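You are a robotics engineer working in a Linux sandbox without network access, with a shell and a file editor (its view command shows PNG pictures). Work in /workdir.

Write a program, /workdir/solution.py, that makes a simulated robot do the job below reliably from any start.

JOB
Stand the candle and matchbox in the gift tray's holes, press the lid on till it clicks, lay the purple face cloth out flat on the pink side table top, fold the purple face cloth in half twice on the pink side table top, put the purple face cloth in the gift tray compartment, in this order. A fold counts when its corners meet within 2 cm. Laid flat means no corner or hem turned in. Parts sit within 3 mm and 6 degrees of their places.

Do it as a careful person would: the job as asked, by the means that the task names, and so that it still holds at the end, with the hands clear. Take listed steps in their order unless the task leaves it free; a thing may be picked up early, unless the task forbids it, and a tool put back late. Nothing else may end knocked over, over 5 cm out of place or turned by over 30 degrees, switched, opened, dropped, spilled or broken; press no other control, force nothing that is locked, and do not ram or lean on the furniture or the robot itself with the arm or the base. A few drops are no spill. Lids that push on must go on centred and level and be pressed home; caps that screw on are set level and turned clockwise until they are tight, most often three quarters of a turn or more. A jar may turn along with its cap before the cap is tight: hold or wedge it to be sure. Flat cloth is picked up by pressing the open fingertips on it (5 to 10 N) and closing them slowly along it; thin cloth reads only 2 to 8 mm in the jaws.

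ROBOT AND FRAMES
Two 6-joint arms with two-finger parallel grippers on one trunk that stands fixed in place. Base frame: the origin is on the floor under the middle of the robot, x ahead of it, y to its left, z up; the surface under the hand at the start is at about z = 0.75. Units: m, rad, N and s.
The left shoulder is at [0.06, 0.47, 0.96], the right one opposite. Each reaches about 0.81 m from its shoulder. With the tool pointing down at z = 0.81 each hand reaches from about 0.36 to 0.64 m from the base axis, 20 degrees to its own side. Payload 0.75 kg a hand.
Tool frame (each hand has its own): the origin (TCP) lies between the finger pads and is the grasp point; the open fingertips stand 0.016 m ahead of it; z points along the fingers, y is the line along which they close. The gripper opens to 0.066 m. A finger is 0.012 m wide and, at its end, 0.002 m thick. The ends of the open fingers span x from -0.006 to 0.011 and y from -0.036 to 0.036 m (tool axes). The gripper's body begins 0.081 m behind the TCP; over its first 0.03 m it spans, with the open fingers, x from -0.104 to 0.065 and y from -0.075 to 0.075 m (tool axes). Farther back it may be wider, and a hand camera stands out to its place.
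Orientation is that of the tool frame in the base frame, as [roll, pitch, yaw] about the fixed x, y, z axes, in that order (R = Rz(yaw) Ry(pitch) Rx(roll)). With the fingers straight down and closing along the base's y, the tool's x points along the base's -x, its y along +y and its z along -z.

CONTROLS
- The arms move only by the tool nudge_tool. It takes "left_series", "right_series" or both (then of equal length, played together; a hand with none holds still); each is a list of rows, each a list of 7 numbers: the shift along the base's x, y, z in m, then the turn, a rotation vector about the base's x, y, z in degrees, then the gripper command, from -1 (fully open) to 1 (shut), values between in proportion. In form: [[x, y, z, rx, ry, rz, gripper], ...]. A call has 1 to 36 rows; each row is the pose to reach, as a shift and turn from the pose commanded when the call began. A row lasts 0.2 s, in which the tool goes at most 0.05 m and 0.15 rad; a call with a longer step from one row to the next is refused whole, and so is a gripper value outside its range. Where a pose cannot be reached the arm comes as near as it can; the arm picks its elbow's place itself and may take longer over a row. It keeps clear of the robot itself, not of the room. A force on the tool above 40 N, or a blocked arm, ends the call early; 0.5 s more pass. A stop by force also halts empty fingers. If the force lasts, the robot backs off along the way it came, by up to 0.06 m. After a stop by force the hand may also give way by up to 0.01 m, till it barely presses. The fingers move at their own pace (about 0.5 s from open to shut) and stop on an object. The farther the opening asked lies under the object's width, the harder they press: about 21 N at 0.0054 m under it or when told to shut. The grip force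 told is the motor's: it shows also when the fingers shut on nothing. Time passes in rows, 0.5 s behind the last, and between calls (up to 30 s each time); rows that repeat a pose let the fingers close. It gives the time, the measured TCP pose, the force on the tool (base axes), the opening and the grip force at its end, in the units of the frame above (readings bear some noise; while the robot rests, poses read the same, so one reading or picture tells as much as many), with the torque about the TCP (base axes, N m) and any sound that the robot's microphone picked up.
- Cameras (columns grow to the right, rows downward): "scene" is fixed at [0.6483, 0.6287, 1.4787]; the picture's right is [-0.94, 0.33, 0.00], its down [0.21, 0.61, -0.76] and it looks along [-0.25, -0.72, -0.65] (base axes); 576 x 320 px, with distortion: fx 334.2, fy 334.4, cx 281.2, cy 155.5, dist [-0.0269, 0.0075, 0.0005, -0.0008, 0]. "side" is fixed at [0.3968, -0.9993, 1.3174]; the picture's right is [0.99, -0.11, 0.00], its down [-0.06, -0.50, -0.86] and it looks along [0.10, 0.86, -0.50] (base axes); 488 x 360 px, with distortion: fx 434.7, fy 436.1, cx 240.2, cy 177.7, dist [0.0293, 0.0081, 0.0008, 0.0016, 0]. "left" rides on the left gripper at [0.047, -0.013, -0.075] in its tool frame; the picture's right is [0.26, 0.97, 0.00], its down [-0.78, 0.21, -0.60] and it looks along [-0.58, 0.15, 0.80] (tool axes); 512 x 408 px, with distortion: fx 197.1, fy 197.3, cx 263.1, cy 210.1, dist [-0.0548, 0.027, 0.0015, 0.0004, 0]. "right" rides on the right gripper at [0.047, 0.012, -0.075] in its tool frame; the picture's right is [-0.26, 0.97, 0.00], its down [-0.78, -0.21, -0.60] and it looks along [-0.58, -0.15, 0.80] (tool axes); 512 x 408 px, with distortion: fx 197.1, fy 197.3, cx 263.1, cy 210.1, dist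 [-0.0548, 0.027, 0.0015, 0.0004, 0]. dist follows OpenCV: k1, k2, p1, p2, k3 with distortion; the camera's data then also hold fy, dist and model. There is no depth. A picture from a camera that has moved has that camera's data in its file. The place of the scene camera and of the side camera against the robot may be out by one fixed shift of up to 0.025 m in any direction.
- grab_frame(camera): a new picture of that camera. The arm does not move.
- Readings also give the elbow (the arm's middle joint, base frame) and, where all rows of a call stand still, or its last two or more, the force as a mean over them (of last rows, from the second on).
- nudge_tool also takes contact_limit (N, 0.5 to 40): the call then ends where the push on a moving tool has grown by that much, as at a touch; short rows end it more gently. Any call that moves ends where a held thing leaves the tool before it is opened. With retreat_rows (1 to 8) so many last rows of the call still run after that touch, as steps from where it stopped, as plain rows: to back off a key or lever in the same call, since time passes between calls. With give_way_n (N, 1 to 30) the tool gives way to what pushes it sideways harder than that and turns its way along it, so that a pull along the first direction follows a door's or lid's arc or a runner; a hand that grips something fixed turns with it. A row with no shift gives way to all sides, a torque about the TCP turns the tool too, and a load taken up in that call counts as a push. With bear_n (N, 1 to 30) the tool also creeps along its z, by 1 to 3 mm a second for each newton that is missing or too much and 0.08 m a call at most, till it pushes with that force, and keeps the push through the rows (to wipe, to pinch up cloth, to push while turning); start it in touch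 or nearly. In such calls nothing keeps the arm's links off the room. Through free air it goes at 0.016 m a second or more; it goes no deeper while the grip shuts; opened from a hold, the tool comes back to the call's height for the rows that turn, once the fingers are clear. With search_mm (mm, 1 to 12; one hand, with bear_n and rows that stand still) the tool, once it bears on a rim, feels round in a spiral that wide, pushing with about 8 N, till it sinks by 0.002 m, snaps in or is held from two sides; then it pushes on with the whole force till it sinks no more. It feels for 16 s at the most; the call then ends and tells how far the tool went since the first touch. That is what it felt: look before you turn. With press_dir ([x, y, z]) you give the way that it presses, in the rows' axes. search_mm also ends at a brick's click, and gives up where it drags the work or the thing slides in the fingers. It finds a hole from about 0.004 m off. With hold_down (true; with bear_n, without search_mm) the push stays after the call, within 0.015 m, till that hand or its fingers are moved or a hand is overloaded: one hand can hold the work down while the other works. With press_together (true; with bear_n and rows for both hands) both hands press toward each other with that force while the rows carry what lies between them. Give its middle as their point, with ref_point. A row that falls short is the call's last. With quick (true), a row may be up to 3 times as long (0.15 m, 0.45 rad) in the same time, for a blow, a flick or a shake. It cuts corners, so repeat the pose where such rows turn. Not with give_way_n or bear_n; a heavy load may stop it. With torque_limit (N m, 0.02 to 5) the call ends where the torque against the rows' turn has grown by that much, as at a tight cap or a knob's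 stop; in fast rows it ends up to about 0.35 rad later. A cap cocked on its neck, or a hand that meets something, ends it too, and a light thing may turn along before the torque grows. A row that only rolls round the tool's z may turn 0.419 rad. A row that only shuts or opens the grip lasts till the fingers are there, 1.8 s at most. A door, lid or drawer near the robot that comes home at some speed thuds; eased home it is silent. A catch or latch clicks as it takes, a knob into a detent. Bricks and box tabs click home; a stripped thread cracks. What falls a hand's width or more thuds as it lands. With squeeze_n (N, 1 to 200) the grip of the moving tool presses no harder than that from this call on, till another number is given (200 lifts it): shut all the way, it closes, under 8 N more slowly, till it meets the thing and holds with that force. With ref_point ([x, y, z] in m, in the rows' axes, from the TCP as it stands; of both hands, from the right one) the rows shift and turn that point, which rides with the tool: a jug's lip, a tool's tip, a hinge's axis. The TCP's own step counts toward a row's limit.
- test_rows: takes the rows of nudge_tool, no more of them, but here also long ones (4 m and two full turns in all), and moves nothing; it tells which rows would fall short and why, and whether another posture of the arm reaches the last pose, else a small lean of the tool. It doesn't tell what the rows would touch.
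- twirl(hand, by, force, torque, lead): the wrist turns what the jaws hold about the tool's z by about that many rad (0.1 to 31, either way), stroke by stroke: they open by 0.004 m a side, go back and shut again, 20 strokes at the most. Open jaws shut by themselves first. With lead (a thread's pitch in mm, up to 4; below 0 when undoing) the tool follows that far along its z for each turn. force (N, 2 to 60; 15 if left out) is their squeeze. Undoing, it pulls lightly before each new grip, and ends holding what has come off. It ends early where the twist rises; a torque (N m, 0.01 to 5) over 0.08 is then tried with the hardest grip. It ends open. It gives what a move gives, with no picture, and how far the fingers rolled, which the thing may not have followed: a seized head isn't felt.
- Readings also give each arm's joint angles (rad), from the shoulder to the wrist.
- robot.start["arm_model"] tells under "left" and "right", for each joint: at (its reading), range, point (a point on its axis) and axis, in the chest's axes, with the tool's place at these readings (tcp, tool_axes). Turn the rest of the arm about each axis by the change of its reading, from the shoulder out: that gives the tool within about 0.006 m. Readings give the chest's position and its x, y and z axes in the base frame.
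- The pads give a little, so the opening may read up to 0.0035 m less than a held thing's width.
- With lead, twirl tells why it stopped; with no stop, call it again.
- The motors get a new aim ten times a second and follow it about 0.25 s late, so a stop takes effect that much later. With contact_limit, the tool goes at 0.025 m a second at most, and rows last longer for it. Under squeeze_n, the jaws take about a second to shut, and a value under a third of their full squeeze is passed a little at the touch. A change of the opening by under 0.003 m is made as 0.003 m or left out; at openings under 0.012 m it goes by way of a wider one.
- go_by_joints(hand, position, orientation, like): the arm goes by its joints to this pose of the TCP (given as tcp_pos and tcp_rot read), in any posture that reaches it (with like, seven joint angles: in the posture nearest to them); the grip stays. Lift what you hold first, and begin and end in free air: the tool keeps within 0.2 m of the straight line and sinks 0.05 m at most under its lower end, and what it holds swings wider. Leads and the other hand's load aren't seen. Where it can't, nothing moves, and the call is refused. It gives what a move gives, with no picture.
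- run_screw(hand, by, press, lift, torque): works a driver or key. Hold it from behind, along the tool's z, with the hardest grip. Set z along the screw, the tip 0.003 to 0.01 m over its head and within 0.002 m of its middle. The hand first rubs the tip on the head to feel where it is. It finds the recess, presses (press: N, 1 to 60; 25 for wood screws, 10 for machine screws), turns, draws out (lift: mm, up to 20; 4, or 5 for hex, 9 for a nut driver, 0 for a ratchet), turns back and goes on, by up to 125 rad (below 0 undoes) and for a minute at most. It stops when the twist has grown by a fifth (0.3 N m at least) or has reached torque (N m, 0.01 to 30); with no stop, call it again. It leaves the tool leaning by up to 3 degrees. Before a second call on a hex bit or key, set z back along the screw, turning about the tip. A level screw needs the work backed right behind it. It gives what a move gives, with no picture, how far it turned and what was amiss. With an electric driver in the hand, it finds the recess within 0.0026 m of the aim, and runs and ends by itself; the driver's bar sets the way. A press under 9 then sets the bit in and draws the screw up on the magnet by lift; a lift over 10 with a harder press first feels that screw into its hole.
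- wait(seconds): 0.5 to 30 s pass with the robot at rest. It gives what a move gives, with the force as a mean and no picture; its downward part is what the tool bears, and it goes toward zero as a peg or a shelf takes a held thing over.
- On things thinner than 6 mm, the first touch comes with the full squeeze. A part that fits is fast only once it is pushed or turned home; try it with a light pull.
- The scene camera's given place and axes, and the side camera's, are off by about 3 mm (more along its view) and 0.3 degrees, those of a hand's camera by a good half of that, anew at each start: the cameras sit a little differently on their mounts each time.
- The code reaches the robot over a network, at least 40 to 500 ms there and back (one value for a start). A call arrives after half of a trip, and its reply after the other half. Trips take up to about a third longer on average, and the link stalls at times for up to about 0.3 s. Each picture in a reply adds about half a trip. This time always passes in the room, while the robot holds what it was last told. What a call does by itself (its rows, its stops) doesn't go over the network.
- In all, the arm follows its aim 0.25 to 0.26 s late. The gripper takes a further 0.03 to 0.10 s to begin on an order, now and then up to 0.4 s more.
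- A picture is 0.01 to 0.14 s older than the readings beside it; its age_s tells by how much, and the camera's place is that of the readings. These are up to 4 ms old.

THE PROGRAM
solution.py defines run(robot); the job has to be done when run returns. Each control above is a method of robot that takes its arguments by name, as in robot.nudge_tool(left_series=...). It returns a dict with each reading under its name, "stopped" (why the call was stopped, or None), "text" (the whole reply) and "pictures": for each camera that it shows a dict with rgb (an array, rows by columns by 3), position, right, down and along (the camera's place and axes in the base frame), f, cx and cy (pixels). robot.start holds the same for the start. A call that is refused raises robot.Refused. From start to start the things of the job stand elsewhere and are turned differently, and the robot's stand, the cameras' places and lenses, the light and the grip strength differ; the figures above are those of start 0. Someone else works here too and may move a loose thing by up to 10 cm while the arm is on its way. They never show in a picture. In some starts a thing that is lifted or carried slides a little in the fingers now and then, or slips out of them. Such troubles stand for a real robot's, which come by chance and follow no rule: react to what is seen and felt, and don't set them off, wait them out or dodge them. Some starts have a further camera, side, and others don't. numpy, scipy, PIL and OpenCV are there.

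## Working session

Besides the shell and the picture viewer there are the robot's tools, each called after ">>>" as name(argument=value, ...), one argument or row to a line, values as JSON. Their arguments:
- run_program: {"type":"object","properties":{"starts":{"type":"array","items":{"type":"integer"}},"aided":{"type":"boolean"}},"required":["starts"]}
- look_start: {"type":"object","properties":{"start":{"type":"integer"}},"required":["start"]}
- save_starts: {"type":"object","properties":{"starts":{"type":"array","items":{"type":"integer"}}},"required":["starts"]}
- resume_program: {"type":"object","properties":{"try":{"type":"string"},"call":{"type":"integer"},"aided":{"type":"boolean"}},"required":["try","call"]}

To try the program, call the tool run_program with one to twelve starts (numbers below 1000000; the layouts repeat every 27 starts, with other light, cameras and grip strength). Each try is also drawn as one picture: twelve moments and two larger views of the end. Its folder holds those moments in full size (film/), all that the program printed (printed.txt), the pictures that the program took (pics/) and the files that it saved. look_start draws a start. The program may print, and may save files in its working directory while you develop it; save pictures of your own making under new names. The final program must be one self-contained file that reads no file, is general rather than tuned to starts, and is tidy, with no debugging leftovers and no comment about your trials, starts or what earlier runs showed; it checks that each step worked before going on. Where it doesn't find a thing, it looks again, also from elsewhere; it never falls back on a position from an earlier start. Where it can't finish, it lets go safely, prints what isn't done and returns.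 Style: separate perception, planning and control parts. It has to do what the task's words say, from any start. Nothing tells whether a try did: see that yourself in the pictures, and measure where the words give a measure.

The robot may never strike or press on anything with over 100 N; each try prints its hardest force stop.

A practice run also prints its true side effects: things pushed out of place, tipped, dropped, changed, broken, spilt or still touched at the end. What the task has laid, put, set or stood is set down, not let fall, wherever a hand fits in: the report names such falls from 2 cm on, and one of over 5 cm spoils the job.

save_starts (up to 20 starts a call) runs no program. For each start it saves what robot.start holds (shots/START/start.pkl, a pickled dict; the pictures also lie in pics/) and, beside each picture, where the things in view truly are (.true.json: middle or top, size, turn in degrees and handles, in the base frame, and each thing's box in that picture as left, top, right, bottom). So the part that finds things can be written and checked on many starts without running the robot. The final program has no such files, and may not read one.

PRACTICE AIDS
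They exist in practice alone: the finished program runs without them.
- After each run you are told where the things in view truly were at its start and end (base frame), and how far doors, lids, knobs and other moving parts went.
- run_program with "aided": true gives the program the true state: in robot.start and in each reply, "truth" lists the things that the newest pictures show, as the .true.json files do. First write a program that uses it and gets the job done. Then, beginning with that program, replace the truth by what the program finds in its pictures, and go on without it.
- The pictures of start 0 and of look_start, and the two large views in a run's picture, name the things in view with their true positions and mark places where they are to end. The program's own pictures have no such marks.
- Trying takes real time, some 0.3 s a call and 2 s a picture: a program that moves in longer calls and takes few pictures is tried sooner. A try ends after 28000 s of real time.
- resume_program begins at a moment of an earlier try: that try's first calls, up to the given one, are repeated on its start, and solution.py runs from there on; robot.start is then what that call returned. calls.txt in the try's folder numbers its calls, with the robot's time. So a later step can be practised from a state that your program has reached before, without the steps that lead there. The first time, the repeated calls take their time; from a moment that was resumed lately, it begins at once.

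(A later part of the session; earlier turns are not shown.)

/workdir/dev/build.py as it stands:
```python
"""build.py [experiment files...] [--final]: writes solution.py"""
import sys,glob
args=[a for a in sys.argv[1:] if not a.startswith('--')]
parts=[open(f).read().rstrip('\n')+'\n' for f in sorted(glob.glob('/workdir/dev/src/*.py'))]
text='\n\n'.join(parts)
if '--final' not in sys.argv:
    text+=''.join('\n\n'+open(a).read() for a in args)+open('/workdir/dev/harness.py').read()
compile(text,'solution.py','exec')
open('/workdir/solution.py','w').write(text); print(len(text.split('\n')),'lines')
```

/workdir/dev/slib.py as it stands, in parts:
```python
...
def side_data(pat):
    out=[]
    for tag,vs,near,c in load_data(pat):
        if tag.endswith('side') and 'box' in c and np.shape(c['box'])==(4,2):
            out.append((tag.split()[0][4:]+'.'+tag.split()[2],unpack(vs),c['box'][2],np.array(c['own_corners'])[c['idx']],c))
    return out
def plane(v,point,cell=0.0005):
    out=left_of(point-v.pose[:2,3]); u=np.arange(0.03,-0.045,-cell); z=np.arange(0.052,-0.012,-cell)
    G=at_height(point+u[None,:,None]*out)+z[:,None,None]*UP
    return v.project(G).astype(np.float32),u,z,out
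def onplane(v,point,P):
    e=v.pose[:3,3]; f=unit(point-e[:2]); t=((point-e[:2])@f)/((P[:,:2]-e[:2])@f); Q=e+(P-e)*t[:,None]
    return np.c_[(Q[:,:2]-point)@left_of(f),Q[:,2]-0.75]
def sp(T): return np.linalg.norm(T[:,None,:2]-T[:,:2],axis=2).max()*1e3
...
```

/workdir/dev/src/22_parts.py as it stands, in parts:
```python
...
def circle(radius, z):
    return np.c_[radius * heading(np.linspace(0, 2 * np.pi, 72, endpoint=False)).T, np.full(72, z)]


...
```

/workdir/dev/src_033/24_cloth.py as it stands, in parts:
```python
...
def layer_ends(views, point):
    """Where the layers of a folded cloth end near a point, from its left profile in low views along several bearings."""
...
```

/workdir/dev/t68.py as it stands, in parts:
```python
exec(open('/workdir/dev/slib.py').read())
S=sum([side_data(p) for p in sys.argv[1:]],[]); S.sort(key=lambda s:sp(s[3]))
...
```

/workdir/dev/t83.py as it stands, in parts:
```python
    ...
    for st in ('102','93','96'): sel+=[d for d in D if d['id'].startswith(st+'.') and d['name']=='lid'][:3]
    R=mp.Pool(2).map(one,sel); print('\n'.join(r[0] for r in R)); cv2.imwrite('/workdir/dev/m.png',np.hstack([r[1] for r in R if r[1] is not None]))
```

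```bash
cd /workdir; cat > dev/t85.py <<'E'
exec(open('/workdir/dev/slib.py').read())
S=side_data('029*')+side_data('030*'); tiles=[]
COL=[(0,0,255),(0,255,0),(255,255,0),(0,255,255)]
for name,V,pt,T,c in S:
    if name not in sys.argv[1:]: continue
    ims=[]; E=layer_ends(V,pt)
    for v in V:
        uv,u,z,out=plane(v,pt,0.0003); im=cv2.remap(np.ascontiguousarray(v.rgb[...,::-1]),uv[...,0],uv[...,1],cv2.INTER_CUBIC); im=cv2.convertScaleAbs(im,alpha=1.5)
        for k,q in enumerate(onplane(v,pt,T)): cv2.circle(im,(int((u[0]-q[0])/0.0003),int((z[0]-q[1])/0.0003)),2,COL[k],-1)
        ims.append(im)
    pl=np.zeros((ims[0].shape[0],200,3),np.uint8); f=lambda p:(int(100-(p[1]-pt[1])/0.0003),int(70-(p[0]-pt[0])/0.0003))
    for k,p in enumerate(T): cv2.circle(pl,f(p),3,COL[k],-1)
    for p in E: cv2.circle(pl,f(p),3,(255,255,255),1)
    im=np.hstack(ims+[pl]); cv2.putText(im,'%s %d'%(name,sp(T)),(2,200),0,0.5,(255,255,255),1); tiles.append(im)
cv2.imwrite('/workdir/dev/m.png',np.vstack(tiles))
E
python3 dev/t85.py 81.0 78.2 90.0 74.1 72.2; for r in 029 030; do grep -hE "^R (est|pack|at)" runs/${r}_*/trace.txt | awk '/est/{t=$5} /pack/{printf "%s>%s ", t, $NF}' ; done
```

```text
>6 >23 >32 >22 >9 >12 >28 >16 >29 >13 >27 >14 >21 >11 >26 >17 >31 >23 >15 >17 >18 >14 >16 >20 >21 >20 >19 >15 >14 >14 >28 >21 11>13 9>11 30>30 30>30 30>30 30>31 10>11 10>16 14>14 9>10 9>9 9>9 9>11 11>12 11>13 11>13 11>13 11>13 11>10 5>6 5>7 5>8 5>11 21>19 21>23 
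```

View /workdir/dev/m.png

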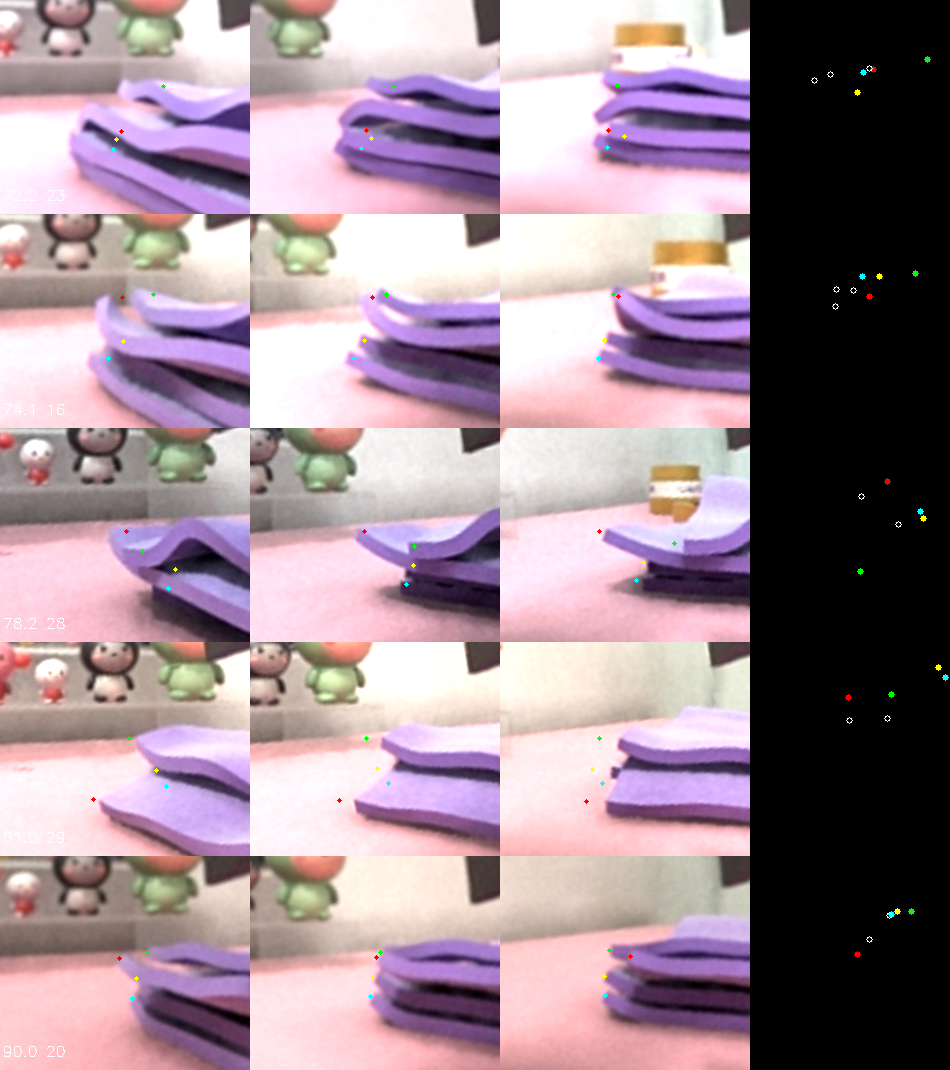

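```bash
cd /workdir; ls dev/src; wc -l dev/src/*; cat dev/src/44_cloth_plan*
```

```text
10_base.py
20_view.py
22_parts.py
24_cloth.py
30_control.py
40_start.py
42_part_plan.py
44_cloth_plan.py
50_run.py
   240 dev/src/10_base.py
   470 dev/src/20_view.py
   244 dev/src/22_parts.py
   149 dev/src/24_cloth.py
   201 dev/src/30_control.py
    29 dev/src/40_start.py
   314 dev/src/42_part_plan.py
   516 dev/src/44_cloth_plan.py
    27 dev/src/50_run.py
  2190 total
@dataclass
class Pinch:
    """A way to pick up cloth: the inner finger presses on spot, and the outer one comes along inward."""

    side: str
    corner: Corner
    spot: np.ndarray
    inward: np.ndarray
    gap: float
    pose: np.ndarray


class ClothWork:
    """Brings the cloth over to the free part of the table, flattens it, folds it and packs it."""

    GAP, DEPTH, MARGIN = 0.048, 0.036, 0.011
    MOST_LEAN = 0.64
    HANG, BESIDE = 0.32, 0.07

    # How much farther than onto its mirror image a fold is taken, along and to the left of its way:
    # cloth slips back as it is let go, and the outer layers run short round the second crease.
    FIRST_ALLOWANCE = np.array([[0.006, 0.008], [0.011, 0.001]])
    SECOND_ALLOWANCE = np.array([0.0145, 0.004])

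    def __init__(self, hands):
        self.hands, self.world = hands, hands.world
        self.chance = np.random.default_rng(0)
        self.near = self.stack = None

    @property
    def origin(self):
        wall = carry(invert(self.world.table) @ self.world.tray, np.c_[rectangle(TRAY_HALF), np.zeros(4)])
        return np.array([-TABLE_HALF[0], wall[:, 1].max()])

    def place(self, depth, across):
        """A point of the plan by its distances from the table's near edge and from the tray."""
        return carry(self.world.table, np.r_[self.origin + [depth, across], 0])[:2]

    def measure(self, points):
        """The reverse of place."""
        return carry(invert(self.world.table), at_height(points))[..., :2] - self.origin

    def in_order(self, corners):
        """Counter-clockwise corners, beginning with the near right one."""
        return np.roll(corners, -np.argmin(self.measure(corners).sum(axis=1)), axis=0)

    # ---- Looking

    def find(self):
        """Look for the cloth from one place after another."""
        spots = [("right", spot) for spot in lookouts(self.world)] + [("left", at_height(self.place(0.15, 0.2)))]
        for side, spot in [("scene", None)] + spots:
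            if side in SIDES:
                view = self.view_from_above(side, spot)
            else:
                view = View(self.hands.picture(side))
                view.table = view.region(self.world.table_outline())
            points = cloth_points(view, self.world)
            if len(points):
                self.near = points[:, :2].mean(axis=0)
                yield
        raise Unfinished("the cloth was not found")

    def view_from_above(self, side, spot):
        hands, other = self.hands, SIDES[side == "left"]
        hands.gap[side] = FULL_OPENING
        hands.travel({side: hands.viewpoint(side, at_height(spot), 0.42), other: hands.rest(other)})
        return hands.look(side)

    def survey(self, layers=1):
        """The cloth's outline, from as many views as it takes."""
        hands, heights = self.hands, layer_heights(layers) + (layers > 1) * self.world.floor(self.near)
        side = "left" if self.measure(self.near)[1] > -0.05 else "right"
        views = [self.view_from_above(side, self.near)]
        outline = Outline(views, self.near, heights)
        while outline.area and not outline.whole and len(views) < 3:
            views.append(hands.look_at(side, at_height(outline.points[outline.cut].mean(axis=0)), 0.36))
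            outline = Outline(views, outline.middle, heights)
        if outline.area:
            self.near = outline.middle
        return outline

    def corner_near(self, side, point, within):
        """The corner that a hand's camera shows near a point, or None."""
        return Outline([self.hands.look(side)], point, reach=0.07).corner_near(point, within)

    def views_from_side(self, point, angles):
        """The left hand's views of a point from low over the table, along several bearings."""
        hands, world, views = self.hands, self.world, []
        rotations = [leaning(upright(angle), 1.2, angle) for angle in angles]
        poses = [frame(rotation, at_height(point - 0.165 * heading(angle), 0.037) - rotation @ world.mount["left"][:3, 3])
                 for rotation, angle in zip(rotations, angles)]
        before = world.tool("left"), world.angles["left"]
        if hands.swing("left", shifted(poses[0], UP * 0.12), np.array([0.5, 0.5, 2.2, 0, -0.9, 0])):
            for pose in poses:
                hands.follow({"left": [pose]}, 0.025)
                views.append(world.hand_view("left", hands.picture("left")))
            hands.shift(["left"], UP * 0.12)
        hands.swing("left", *before)
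        return views

    # ---- Picking up and letting go

    def plan_pinch(self, side, corner, wanted=None, gap=GAP):
        """The pinch at a corner that the hand can make with its jaws closing nearest to a direction."""
        first, second = unit(corner.runs)
        wanted = corner.inward if wanted is None else wanted
        options = [(share, unit(first + share * (second - first))) for share in np.linspace(0, 1, 9)]
        for share, inward in sorted(options, key=lambda option: -option[1] @ wanted):
            aside = unit(corner.inward - (corner.inward @ inward) * inward) * abs(2 * share - 1)
            spot = corner.point + self.DEPTH * inward + self.MARGIN * aside
            pinch = self.pinch_at(side, corner, spot, inward, gap)
            if pinch:
                return pinch
        return None

    def pinch_at(self, side, corner, spot, inward, gap, step=0.0):
        """A pinch that the hand can make, or None. The inner finger stands higher than the outer by step."""
        middle = spot - inward * gap / 2
        azimuth = self.world.linkage[side].azimuth(middle)
        yaw = azimuth + wrap(bearing(inward) + np.pi / 2 - azimuth, np.pi)
        floors = {self.world.floor(spot - way * inward) for way in np.arange(-0.006, gap + 0.006, 0.003)}
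        if self.measure(spot)[0] < 0.008 or len(floors) > 1:
            return None
        for lean in sorted(np.arange(-0.4, self.MOST_LEAN + 0.01, 0.04), key=abs):
            rotation = leaning(leaning(upright(yaw), lean, yaw), np.arcsin(step / gap), bearing(inward))
            pose = tip_pose(at_height(middle, self.world.floor(spot) + 0.003 + step / 2), rotation)
            shut = shifted(pose, np.r_[spot - middle, 0.02])
            if (self.hands.reaches(side, pose) and self.hands.reaches(side, shut)
                    and self.world.is_free(np.r_[hand_points(pose, gap), hand_points(shut, 0)])):
                return Pinch(side, corner, spot, inward, gap, pose)
        return None

    def hover(self, pinches, height=0.1):
        hands = self.hands
        hands.gap.update({pinch.side: pinch.gap for pinch in pinches})
        goals = {side: self.hands.rest(side) for side in SIDES}
        goals.update({pinch.side: hands.within_reach(pinch.side, shifted(pinch.pose, UP * height)) for pinch in pinches})
        return hands.travel(goals)

    def look_closely(self, pinch):
        """The pinch, planned anew from the hand's own picture of its corner."""
        corner = self.corner_near(pinch.side, pinch.corner.point, 0.025)
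        close = corner and pinch.corner.doubt is not None and self.plan_pinch(pinch.side, corner, pinch.inward, pinch.gap)
        return close or pinch

    def close_on(self, pinches, lies_flat=False):
        """Make the pinches, and note where the inner fingers came down."""
        self.hands.touch({pinch.side: pinch.pose for pinch in pinches}, 7)
        for pinch in pinches:
            pinch.spot = self.world.tip(pinch.side)[:2] + pinch.inward * pinch.gap / 2
            if lies_flat:
                self.world.felt_height(pinch.side, 0.003)
        self.hands.slide_jaws({pinch.side: np.r_[pinch.inward, 0] for pinch in pinches}, 0, 7)

    def lift(self, pinches):
        """Raise the pinches a little. Tells whether all hold; if not, all let go."""
        sides = [pinch.side for pinch in pinches]
        self.hands.shift(sides, UP * 0.035)
        if all(map(self.hands.holds, sides)):
            return True
        self.let_go(sides)
        return False

    def pick_up_corners(self, pinches):
        self.hover(pinches)
        self.close_on([self.look_closely(pinch) for pinch in pinches])
        return self.lift(pinches)

    def let_go(self, sides, sweep=np.zeros(2), gap=0.045):
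        """Open the jaws, brush along the table by sweep and lift the hands."""
        hands = self.hands
        hands.grip(sides, gap)
        poses = {side: shifted(self.world.tool(side), np.r_[sweep, 0]) for side in sides}
        hands.follow({side: [pose, shifted(pose, UP * 0.02 - 0.05 * pose[:3, 2])] for side, pose in poses.items()}, 0.02)

    def holding(self, side, point, height, yaw, lean=0.0):
        """The most upright free pose with the fingertips over a point, leaning away from the shoulder."""
        tip = at_height(point, height)
        azimuth = self.world.linkage[side].azimuth(tip)
        poses = [hand_pose(tip, yaw, angle, azimuth)
                 for angle in sorted(np.arange(-0.4, 0.95, 0.03), key=lambda angle: abs(angle - lean))]
        poses = [pose for pose in poses if self.hands.reaches(side, pose)] or [self.hands.within_reach(side, poses[-1])]
        return next((pose for pose in poses if self.world.is_free(hand_points(pose, 0.02))), poses[0])

    def holding_both(self, middle, hem, height, yaws):
        """Poses for both hands at the ends of a hem, leaning apart if they need the room."""
        for lean in np.arange(0.1, 0.8, 0.1):
            poses = {side: self.holding(side, middle + sign * hem / 2, height, yaws[side], lean)
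                     for side, sign in zip(SIDES, (1, -1))}
            if distance_between(poses) > 0.055:
                break
        return poses

    def carry_both(self, steps, pace=0.03):
        """Take both hands through a list of pose pairs. Tells whether both still hold the cloth."""
        self.hands.follow({side: [step[side] for step in steps] for side in SIDES}, pace)
        return all(map(self.hands.holds, SIDES))

    def hem(self):
        return (self.world.tip("left") - self.world.tip("right"))[:2]

    # ---- Flattening

    def lay_by_corner(self, side):
        """Lift the cloth by the one point that a hand holds, and trail it out over the free part of the table."""
        start = self.world.tip(side)[:2]
        over, first, end = (self.place(*spot) for spot in (
            ((0.06, 0.17), (0.06, 0.23), (0.27, 0.08)) if side == "right" else ((0.26, 0.33), (0.23, 0.29), (0.05, 0.08))))
        rest = self.place(0.26, -0.2) if self.measure(start)[1] < -0.2 else (start + over) / 2
        way = [(start, 0.3), (rest, 0.42), (over, 0.39), (first, 0.28), ((first + end) / 2, 0.12), (end, 0.018)]
        azimuth = self.world.linkage[side].azimuth
        self.hands.follow({side: [self.holding(side, point, height, azimuth(point)) for point, height in way]}, 0.03)
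        if self.hands.holds(side):
            self.near = (over + end) / 2
        else:
            self.near = self.world.tip(side)[:2]
        self.let_go([side])

    def stretch(self):
        """Move the hands apart until the cloth between them stops them. Returns the span."""
        spans = [np.linalg.norm(self.hem())]
        while spans[-1] < 0.28 and all(map(self.hands.holds, SIDES)):
            self.hands.shift(["left"], np.r_[0.012 * unit(self.hem()), 0], 0.004)
            spans.append(np.linalg.norm(self.hem()))
            if len(spans) > 2 and spans[-1] - spans[-2] < 0.007:
                break
        return spans[-1] - 0.004

    def spread(self):
        """Hang the cloth from both hands, pull its top edge straight and draw it over the table's edge."""
        world = self.world
        hem, start = self.hem(), (world.tip("left") + world.tip("right"))[:2] / 2
        across = self.place(0, 1) - self.place(0, 0)
        swing, span = wrap(bearing(across) - bearing(hem)), np.linalg.norm(hem)
        hang = self.place(0.14, self.BESIDE + min(span, 0.2) / 2)
        first = {side: yaw_of(world.tool(side)) for side in SIDES}
        yaws = {side: np.clip(wrap(first[side] + swing), *limits)
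                for side, limits in zip(SIDES, ((-1.6, 0.8), (-0.8, 1.6)))}
        steps = [self.holding_both(start + share * (hang - start),
                                   heading(bearing(hem) + share * swing) * (span - share * max(0.01, span - 0.2)), height,
                                   {side: first[side] + share * (yaws[side] - first[side]) for side in SIDES})
                 for share, height in ((0.05, 0.08), (0.3, 0.2), (0.6, 0.28), (1, self.HANG))]
        if self.carry_both(steps):
            span = self.stretch()
            far = np.clip(PLATFORM[0] + 0.33 - self.place(0, 0)[0], 0.268, 0.305)
            way = [(-0.015, 0.31), (-0.015, 0.13), (0.1, 0.04), (far - 0.03, 0.025), (far, 0.016)]
            steps = [self.holding_both(self.place(depth, self.BESIDE + span / 2), span * across, height, yaws)
                     for depth, height in way]
        if all(map(self.hands.holds, SIDES)) and self.carry_both(steps):
            self.near = self.place(0.16, self.BESIDE + span / 2)
            return self.let_go(SIDES, self.place(0.01, 0) - self.place(0, 0))
        self.recover()

    def recover(self):
        """Lay the cloth down after a hand has lost it."""
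        holders = [side for side in SIDES if self.hands.holds(side)][:1]
        empty = [side for side in SIDES if side not in holders]
        self.hands.grip(empty, 0.045)
        self.hands.travel({side: self.hands.rest(side) for side in empty}, 0.2)
        for side in holders:
            self.lay_by_corner(side)

    def rate_pair(self, a, b):
        """How likely it is that holding two points of the outline leads to a flat cloth."""
        length, way = np.linalg.norm(b.point - a.point), unit(b.point - a.point)
        trust = [0.0 if corner.doubt is None else 0.15 + 0.85 / (1 + (corner.doubt / 4.5) ** 4) for corner in (a, b)]
        runs = [min(1, max(corner.runs @ toward * (unit(corner.runs) @ toward > 0.97)) / length)
                for corner, toward in ((a, way), (b, -way))]
        is_hem = np.exp(-((length - CLOTH_SIDE) / 0.018) ** 2) * min(trust) * (0.5 + sum(runs))
        return 2 * is_hem + np.dot(trust, 1 + 0.7 * np.square(runs)) + 10 * min(length, 0.24) - 2.5 * (length > 0.29)

    def choose_pair(self, outline, luck):
        """Pinches for both hands at the most promising two points, or None."""
        points = outline.corners + list(outline.edge_points())
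        pairs = [(self.rate_pair(a, b) + 0.3 * unit(b.point - a.point)[1] + luck * self.chance.normal(), i, j)
                 for i, a in enumerate(points) for j, b in enumerate(points)
                 if np.linalg.norm(b.point - a.point) > 0.14 and b.point[1] > a.point[1] - 0.03]
        plan = cache(lambda side, index: self.plan_pinch(side, points[index]))
        for _, i, j in sorted(pairs, reverse=True):
            pinches = [plan("right", i), plan("left", j)]
            if all(pinches) and np.linalg.norm(pinches[0].spot - pinches[1].spot) > 0.12:
                poses = {pinch.side: shifted(pinch.pose, np.r_[pinch.inward * pinch.gap / 2, 0]) for pinch in pinches}
                if distance_between(poses, self.GAP) > 0.045:
                    return pinches
        return None

    def pinch_anywhere(self, outline):
        """A pinch at some point of the outline, or failing that inside it."""
        points = list(outline.edge_points())
        for index in self.chance.permutation(len(points)):
            point = points[index]
            for depth, side in product((self.DEPTH, 0.07), SIDES):
                pinch = self.pinch_at(side, point, point.point + depth * point.inward, point.inward, self.GAP)
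                if pinch:
                    return pinch
        raise Unfinished("the cloth is out of reach")

    def flat_corners(self, outline):
        """The cloth's corners if it lies flat, from the near right one counter-clockwise, or None."""
        if not outline.whole:
            return None
        corners = outline.box()
        sides = np.linalg.norm(corners - np.roll(corners, 1, axis=0), axis=1)
        if sides.min() < CLOTH_SIDE - 0.011 or outline.misfit(corners) > 0.009:
            return None
        return self.in_order(corners)

    def flatten(self):
        """Work the cloth until it lies flat where it can be folded. Returns its corners."""
        stale, search = 0, self.find()
        for _ in range(30):
            outline = self.near is not None and self.survey()
            if not outline or outline.area < 0.004:
                next(search)
                continue
            corners = self.flat_corners(outline)
            if corners is not None and self.has_room(corners):
                return corners
            stale += 1
            pair = self.choose_pair(outline, 0.1 * stale) if stale < 5 else None
            if pair:
                if self.pick_up_corners(pair):
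                    self.spread()
                continue
            stale = 0
            singles = [self.plan_pinch(side, corner) for corner in outline.corners for side in SIDES]
            single = min(filter(None, singles), key=lambda pinch: pinch.corner.doubt + self.chance.normal(), default=None)
            single = single or self.pinch_anywhere(outline)
            if self.pick_up_corners([single]):
                self.lay_by_corner(single.side)
        raise Unfinished("the cloth does not lie flat")

    # ---- Folding

    def has_room(self, corners):
        """Whether the hands can make both folds where the cloth lies."""
        depth, across = self.measure(corners).T
        return depth.max() < 0.333 and across[:2] @ [0.25, 0.75] > 0.036 and self.fold_pinches(corners) is not None

    def fold_pinches(self, corners):
        """Pinches for the two near corners, closing along the sides, or None."""
        pinches = []
        for side, (near, far, other) in (("right", corners[[0, 1, 3]]), ("left", corners[[3, 2, 0]])):
            pinches.append(self.plan_pinch(side, Corner(near, np.array([other - near, far - near]), 0.0), far - near))
        return pinches if all(pinches) else None

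    def laying(self, side, tip, rotation, way, gap):
        """A pose with the fingertips at tip, from which one finger is free to open along a way to a gap."""
        spare = np.r_[gap / 2 * way, 0.01]
        for lean in np.arange(0, 0.6, 0.04):
            pose = self.hands.posture(side, tip, leaning(rotation, lean, bearing(self.world.table[:, 0])), spare)
            if self.world.is_free(hand_points(shifted(pose, spare - 0.02 * UP), gap)):
                break
        return pose

    def arc(self, pinches, ends, way, gap, steps):
        """Carry pinched cloth through shares of the way to its ends, at given heights. The jaws end up mirrored."""
        paths = {}
        for pinch, end in zip(pinches, ends):
            spin = 2 * wrap(bearing(way) - bearing(pinch.inward))
            paths[pinch.side] = [self.laying(pinch.side, at_height(pinch.spot + share * (end - pinch.spot), height),
                                             turn(UP * share * spin) @ pinch.pose[:3, :3], way, gap)
                                 for share, height in steps]
        self.hands.follow(paths, 0.02)
        return {side: path[-1] for side, path in paths.items()}

    def release(self, sides, way, gap):
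        """Pin the cloth with one finger of each hand while the other opens along a way, and lift the hands."""
        hands = self.hands
        hands.press(sides, 4, 1.2)
        jaws = {side: self.world.tool(side)[:3, 1] for side in sides}
        hands.slide_jaws({side: -np.sign(axis[:2] @ way) * axis for side, axis in jaws.items()}, gap, 4)
        hands.shift(sides, UP * 0.07)

    def fold_over(self, pinches, ends, way, height, gap, aim_anew):
        """Fold pinched cloth over, and aim anew when it is nearly there."""
        sides = [pinch.side for pinch in pinches]
        self.arc(pinches, ends, way, gap, [(0.12, 0.06), (0.45, 0.105), (0.72, 0.075), (0.86, height + 0.028)])
        if not all(map(self.hands.holds, sides)):
            return self.recover()
        self.hands.settle(self.arc(pinches, aim_anew(), way, gap, [(0.96, height + 0.012), (1, height)]), 0.002, 2)
        self.release(sides, way, gap)

    def first_fold(self, corners):
        """Lay the near hem on the far one."""
        pinches = self.fold_pinches(corners)
        self.hover(pinches)
        pinches = [self.look_closely(pinch) for pinch in pinches]
        self.close_on(pinches, lies_flat=True)
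        if not self.lift(pinches):
            return
        way = unit(corners[1] + corners[2] - corners[0] - corners[3])
        offsets = np.array([pinch.spot - pinch.corner.point for pinch in pinches])
        offsets += self.FIRST_ALLOWANCE @ [way, left_of(way)] - 2 * np.outer(offsets @ way, way)

        def aim_anew():
            seen = [self.corner_near(pinch.side, far, 0.03) for pinch, far in zip(pinches, corners[1:3])]
            return [corner.point if corner else far for corner, far in zip(seen, corners[1:3])] + offsets

        self.near = corners.mean(axis=0) + way * CLOTH_SIDE / 4
        self.fold_over(pinches, corners[1:3] + offsets, way, 0.018, 0.052, aim_anew)

    def second_fold(self, corners):
        """Lay the strip's right end on its left one, so that the crease faces the tray."""
        way = unit(corners[3] - corners[0])
        start = corners[0] - left_of(way) * CLOTH_SIDE / 4
        pinches = (self.pinch_at("left", None, start + 0.042 * way, way, gap, 0.005) for gap in (0.056, 0.048))
        pinch = next(filter(None, pinches), None)
        if not pinch:
            return
        self.hover([pinch])

        def end_shift(ends):
            view = self.hands.look("left")
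            return way * Outline([view], ends.mean(axis=0), layer_heights(2), 0.1).edge_shift(ends, way)

        start = start + end_shift(corners[:2])
        self.close_on([pinch])
        if not self.lift([pinch]):
            return
        offset = pinch.spot - start
        end = (corners[3] - left_of(way) * CLOTH_SIDE / 4 + offset - 2 * (offset @ way) * way
               + self.SECOND_ALLOWANCE @ [way, left_of(way)])
        # With the leading finger a little lower, it smooths the end down as the jaws open.
        pinch.pose = frame(leaning(pinch.pose[:3, :3], -0.125, bearing(way)), pinch.pose[:3, 3])
        self.near = corners.mean(axis=0) + way * CLOTH_SIDE / 4
        self.fold_over([pinch], [end], way, 0.026, 0.058, lambda: [end + end_shift(corners[2:])])

    def folded_corners(self, layers):
        """The corners of the cloth's outline if that fits a neat stack of so many layers, else None."""
        outline = self.survey(layers)
        if not outline.whole:
            return None
        corners = self.in_order(outline.box())
        sides = np.linalg.norm(corners - np.roll(corners, -1, axis=0), axis=1)
        expected = np.tile([0.137, 0.273 if layers == 2 else 0.137], 2)
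        return corners if np.abs(sides - expected).max() < 0.02 and outline.misfit(corners) < 0.025 else None

    def slide(self, side, corners, goal):
        """Draw the folded cloth to a place and square to the tray, under open fingers. Returns its corners or None."""
        hands, middle = self.hands, corners.mean(axis=0)
        spin = wrap(bearing(self.world.tray[:, 0]) - bearing(corners[1] + corners[2] - corners[0] - corners[3]), np.pi / 2)
        pose = self.laying(side, at_height(middle, self.world.floor(middle) + 0.016),
                           upright(self.world.linkage[side].azimuth(middle)), unit(goal - middle), 0.058)
        self.hover([Pinch(side, None, middle, None, FULL_OPENING, pose)], 0.04)
        hands.touch({side: pose}, 3)
        hands.drag(side, np.r_[goal - middle, 0, UP * spin], 3)
        hands.shift([side], UP * 0.07)
        self.near = goal
        return self.folded_corners(4)

    def corners_meet(self, within):
        """Whether the stack's four loose corners are seen to lie together, where a hand can look at them."""
        self.stack = self.slide("left", self.stack, self.place(0.222, 0.118))
        if self.stack is None:
            return False
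        views = self.views_from_side(self.stack[2], np.radians([-22, -45, -68]) + bearing(self.world.table[:, 0]))
        if not views:
            print("The folded corners could be checked from above only.")
            return True
        ends = layer_ends(views, self.stack[2])
        return len(ends) > 1 and np.linalg.norm(ends[:, None] - ends, axis=2).max() < within

    def fold(self):
        """Lay the cloth out and fold it twice, beginning again if a fold turns out badly."""
        for within in (0.012, 0.012, 0.013, 0.013, 0.014, 0.015, 0.016, 0.017, 0.018, 0.02):
            self.first_fold(self.flatten())
            strip = self.folded_corners(2)
            if strip is not None:
                self.second_fold(strip)
                self.stack = self.folded_corners(4)
                if self.stack is not None and self.corners_meet(within):
                    return
        raise Unfinished("the folds did not come out neatly")

    # ---- Packing

    def pack(self, corners, choosy):
        """Pinch all layers at their crease, and draw them over the tray's wall into the compartment.

        If choosy, a pinch is given up when its thickness shows that it has missed a layer or bunched them.
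        """
        hands, middle = self.hands, corners.mean(axis=0)
        way = unit(corners[2] + corners[3] - corners[0] - corners[1])
        pinch = self.pinch_at("right", None, corners[:2].mean(axis=0) + 0.052 * way, way, FULL_OPENING, 0.012)
        if not pinch:
            return
        self.hover([pinch])
        hands.look("right")
        self.close_on([pinch])
        if choosy and not 0.0117 < self.world.opening["right"] < 0.0152:
            return self.release(["right"], -way, 0.058)
        if self.lift([pinch]):
            self.near = self.world.in_tray(COMPARTMENT)[:2]
            goal = self.near + pinch.spot - middle
            steps = [(pinch.spot - 0.02 * way, 0.06), (goal + 0.05 * way, 0.06), (goal, 0.035)]
            hands.follow({"right": [hands.posture("right", at_height(*step), pinch.pose[:3, :3]) for step in steps]}, 0.015)
            self.release(["right"], -way, 0.058)

    def stow(self):
        """Bring the folded cloth into the compartment."""
        for attempt in range(8):
            goal = self.world.in_tray(COMPARTMENT)[:2]
            if self.world.floor(self.stack.mean(axis=0)) == TRAY_FLOOR:
                self.stack = self.slide("right", self.stack, goal)
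            else:
                self.stack = self.slide("left", self.stack, self.place(self.measure(goal)[0], 0.118))
                if self.stack is not None:
                    self.pack(self.stack, attempt < 3)
                    self.stack = self.folded_corners(4)
            if self.stack is None:
                self.fold()
            elif all(self.world.floor(corner) == TRAY_FLOOR for corner in self.stack):
                return
        raise Unfinished("the cloth is not in the compartment")
```

```bash
cd /workdir; cat dev/src/24_cloth*
```

```text
def cloth_points(view, world):
    """Points all over the cloth, as far as a view shows it, at the height of a heap."""
    for blob in blobs(shrunk(view.purple & view.table & ~view.hidden, 1), 250):
        points = view.ground(np.argwhere(blob)[:, ::-1], 0.01)
        cells = np.unique(np.round(points[~world.is_cluttered(points), :2] / 0.008), axis=0)
        if len(cells) > 60:
            return at_height(0.008 * cells, 0.025)
    return np.zeros((0, 3))


@dataclass
class Corner:
    """A corner of the cloth's outline, with the straight runs that leave it."""

    point: np.ndarray
    runs: np.ndarray
    doubt: float

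    @property
    def inward(self):
        return unit(unit(self.runs).sum(axis=0))


def layer_heights(layers):
    """The heights between which the edges of a stack of cloth lie."""
    return np.unique([CLOTH_THICKNESS, 0.006 * layers - 0.002])


class Outline:
    """The cloth as seen from above, put together from views."""

    CELL = 0.001

    def __init__(self, views, near, heights=(CLOTH_THICKNESS,), reach=0.33):
        self.origin = np.asarray(near)[:2] - reach
        span = np.arange(0, 2 * reach, self.CELL)
        grid = self.origin + np.stack(np.meshgrid(span, span), axis=-1)
        cover, self.light = np.full((2,) + grid.shape[:2], 2.0)
        for view, height in product(views, heights):
            uv = view.project(at_height(grid, height))
            seen = sample(view.hidden | shrunk(view.dark & ~view.purple & view.table, 2), uv, outside=1) == 0
            cover = np.where(seen, np.minimum(cover, sample(view.purple, uv)), cover)
            self.light = np.where(seen, sample(view.colour[2], uv), self.light)
        found = blobs(grown(shrunk((cover > 0.5) & (cover < 2), 1), 1), 400)
        self.area, self.corners, self.whole = 0.0, [], False
        self.points, self.cut = np.zeros((0, 2)), np.zeros(0, bool)
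        if not found:
            return
        contour = max(cv2.findContours(np.uint8(found[0]), cv2.RETR_EXTERNAL, cv2.CHAIN_APPROX_NONE)[0], key=len)
        self.area = cv2.contourArea(contour) * self.CELL ** 2
        ring = np.r_[contour[:, 0], contour[:1, 0]].astype(float)
        way = np.r_[0, np.cumsum(np.linalg.norm(np.diff(ring, axis=0), axis=1))]
        ring = np.transpose([np.interp(np.arange(0, way[-1]), way, values) for values in ring.T])
        self.cut = sample(grown(cover == 2, 4), ring, outside=1) > 0
        self.whole = self.cut.mean() < 0.02
        self.points = self.origin + self.CELL * gaussian_filter1d(ring, 1.0, axis=0, mode="wrap")
        self.middle = self.origin + self.CELL * np.argwhere(found[0]).mean(axis=0)[::-1]
        self.corners = sorted(self._find_corners(), key=lambda corner: corner.doubt)

    def corner_near(self, point, within):
        near = [corner for corner in self.corners if np.linalg.norm(corner.point - point) < within]
        return min(near, key=lambda corner: np.linalg.norm(corner.point - point), default=None)

    def edge_points(self, spacing=30):
        """Evenly spaced points of the outline, as blunt corners."""
        for index in range(0, len(self.points), spacing):
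            along = self.points[(index + 15) % len(self.points)] - self.points[index - 15]
            inward = -left_of(along)
            if not self.cut[index] and np.linalg.norm(along) > 0.025:
                yield Corner(self.points[index], 0.01 * (inward + np.outer([1, -1], unit(along))), None)

    def edge_shift(self, ends, way):
        """How far along a way the outline's edge now lies from the line between two points."""
        along = (self.points - ends[0]) @ (ends[1] - ends[0]) / np.sum((ends[1] - ends[0]) ** 2)
        across = (self.points - ends[0] - np.outer(along, ends[1] - ends[0])) @ way
        close = (np.abs(along - 0.5) < 0.42) & (np.abs(across) < 0.03) & ~self.cut
        return np.median(across[close]) if close.sum() > 20 else 0.0

    def box(self):
        """Corners of the rectangle that the outline's straight parts lie on, counter-clockwise."""
        corners = cv2.boxPoints(cv2.minAreaRect(np.float32(self.points))).astype(float)
        corners = corners[np.argsort(np.arctan2(*(corners - corners.mean(axis=0)).T[::-1]))]
        for _ in range(2):
            lines = []
            for a, b in zip(corners, np.roll(corners, -1, axis=0)):
                along, across = (self.points - a) @ (b - a) / np.sum((b - a) ** 2), (self.points - a) @ left_of(b - a)
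                close = (np.abs(along - 0.5) < 0.42) & (across < 0.03)
                slope, offset = np.polyfit(along[close], across[close], 1) if close.sum() > 20 else (0, 0)
                lines.append((a + offset * left_of(b - a), b - a + slope * left_of(b - a)))
            corners = np.array([crossing(*lines[k - 1], *lines[k]) for k in range(4)])
        return corners

    def misfit(self, corners):
        """The greatest distance between the outline and a polygon, either way."""
        polygon = np.concatenate([np.linspace(a, b, 100) for a, b in zip(corners, np.roll(corners, -1, axis=0))])
        distances = np.linalg.norm(polygon[:, None] - self.points[::2], axis=2)
        return max(distances.min(axis=0).max(), distances.min(axis=1).max())

    def _find_corners(self):
        ahead, behind = (unit(np.roll(self.points, step, axis=0) - self.points) for step in (-16, 16))
        convex = ahead[:, 0] * behind[:, 1] < ahead[:, 1] * behind[:, 0]
        sharpness = np.where(convex, np.sum(ahead * behind, axis=1), -1)
        peaks = (sharpness > -0.65) & (sharpness == maximum_filter1d(sharpness, 25, mode="wrap"))
        for index in np.flatnonzero(peaks):
            points, cut = np.roll(self.points, -index, axis=0), np.roll(self.cut, -index)
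            if not cut[np.arange(-15, 15)].any():
                yield self._corner(points, cut)

    def _corner(self, points, cut):
        """The corner at the first point of an outline, and how much it differs from a cloth's own."""
        lines, bends = [], []
        for side in (points, points[::-1]):
            middle = side[6:34].mean(axis=0)
            _, spread, axes = np.linalg.svd(side[6:34] - middle)
            lines.append((middle, axes[0] * np.sign(axes[0] @ (middle - points[0]))))
            bends.append(spread[1] / np.sqrt(28))
        (first, along), (second, other) = lines
        point = crossing(first, along, second, other)
        blunt = np.linalg.norm(points - point, axis=1).min()
        point = point if blunt < 0.006 else points[0]
        runs = []
        for side, (middle, direction) in zip((points, points[::-1]), lines):
            offsets = side[6:300] - point
            astray = np.abs(offsets @ left_of(direction)) > 0.003 + 0.12 * (offsets @ direction)
            runs.append(direction * max(0.01, offsets[np.argmax(np.r_[astray[1:], True])] @ direction))
        inside = point + np.mgrid[0.006:0.04:0.002, 0.006:0.04:0.002].reshape(2, -1).T @ [along, other]
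        shading = np.std(sample(self.light, (inside - self.origin) / self.CELL))
        skew = abs(np.arcsin(along @ other))
        doubt = skew / 0.2 + blunt / 0.003 + sum(bends) / 0.001 + shading / 0.08
        return Corner(point, np.array(runs), doubt)


def layer_ends(views, point):
    """Where the layers of a folded cloth end near a point, from its left profile in low views along several bearings."""
    reach, heights = np.arange(0.03, -0.045, -0.0005), np.arange(-0.012, 0.052, 0.0005)
    outwards, profiles = [left_of(point - view.pose[:2, 3]) for view in views], []
    for view, outward in zip(views, outwards):
        uv = view.project(at_height(point + reach[:, None] * outward) + heights[:, None, None] * UP)
        redness, blueness = (sample(channel, uv) for channel in view.colour[:2])
        found = blobs(grown(shrunk((blueness > 0.12) & (blueness > redness - 0.04), 1), 1), 100)
        if not found:
            return np.zeros((0, 2))
        profiles.append(np.where(found[0].any(axis=1), reach[found[0].argmax(axis=1)], -0.06))
    profile, rows = gaussian_filter1d(np.mean(profiles, axis=0), 1.0), []
    for sign in (1, -1):
        slanted = profile + sign * heights
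        peaks = (slanted == maximum_filter1d(slanted, 9)) & (profile > profile.max() - 0.032)
        rows += list(np.flatnonzero(peaks[4:-4]) + 4 - 3 * sign)
    return point + np.linalg.lstsq(outwards, maximum_filter1d(profiles, 5, axis=1)[:, rows], rcond=None)[0].T
```

```bash
cd /workdir; cat dev/e21.py; cat dev/droplib.py | head -60; cat dev/rr.sh; python3 dev/build.py dev/wlib.py dev/droplib.py dev/e21.py; wc -l solution.py
```

```text
def run(robot):
    hands = Hands(robot, World(robot.start)); get_bearings(hands); w = hands.world; rng = DROP['rng'] = np.random.default_rng(START)
    parts = PartWork(hands); parts.take_stock(); plain = parts.put_in; left = {CANDLE: 1, MATCHBOX: 1, LID: 1}
    def put_in(solid):
        if left[solid]:
            left[solid] -= 1
            DROP['armed'] = (solid, ['edge', 'any', 'end'][(START + list(left).index(solid)) % 3], w.tool('right') @ parts.held)
        return plain(solid)
    parts.put_in = put_in
    try:
        for solid in (CANDLE, MATCHBOX, LID): parts.fit(solid)
        parts.press_lid()
    except Unfinished as trouble: note('R STOPPED', trouble); print(trouble)
    withdraw(hands)
DROP = dict(armed=None, rng=np.random.default_rng(START_HINT) if 'START_HINT' in globals() else None)
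_plain_nudge = Hands._nudge
def _dropping_nudge(s, series, **options):
    """practice only: open the jaws in mid-carry"""
    job = DROP['armed']
    if job and list(series) == ['right'] and len(series['right']) > 5:
        DROP['armed'] = None; rows = [list(r) for r in series['right']]; solid, kind, part = job
        P = part[:3, 3] + np.array(rows)[:, :3]; edge = (np.abs(carry(invert(s.world.tray), P)[:, :2]) - TRAY_HALF).max(axis=1)
        rng = DROP['rng']
        if kind == 'edge': k = int(np.argmin(np.abs(edge - rng.uniform(-0.005, 0.015))))
        elif kind == 'end': k = len(rows) - int(rng.integers(2, 4))
        else: k = int(rng.integers(2, len(rows) - 1))
        rows = rows[:k + 3]
        for r in rows[k + 1:]: r[6] = -1.0
        note('R DROP', solid.name, kind, k, len(series['right']))
        _plain_nudge(s, {'right': rows}); _plain_nudge(s, {'right': [[0, 0, 0.03, 0, 0, 0, -1.0]]})
        reply = _plain_nudge(s, {'right': [[0, 0, 0, 0, 0, 0, 1.0]] * 3}); reply['stopped'] = 'dropped'
        return reply
    return _plain_nudge(s, series, **options)
Hands._nudge = _dropping_nudge
for d in runs/$1_start$2*; do echo "== ${d#runs/}: $(grep -hE "^R |STOP|Error" $d/trace.txt | sed -E 's/^  (#[0-9]+).*(STOP.{40}).*/\1 \2/; s/^R //; s/  / /g' | grep -v "STOP the held" | tr '\n' '|' | sed 's/|FLAT/\n  FLAT/g')"; done
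2364 lines
2363 solution.py
```

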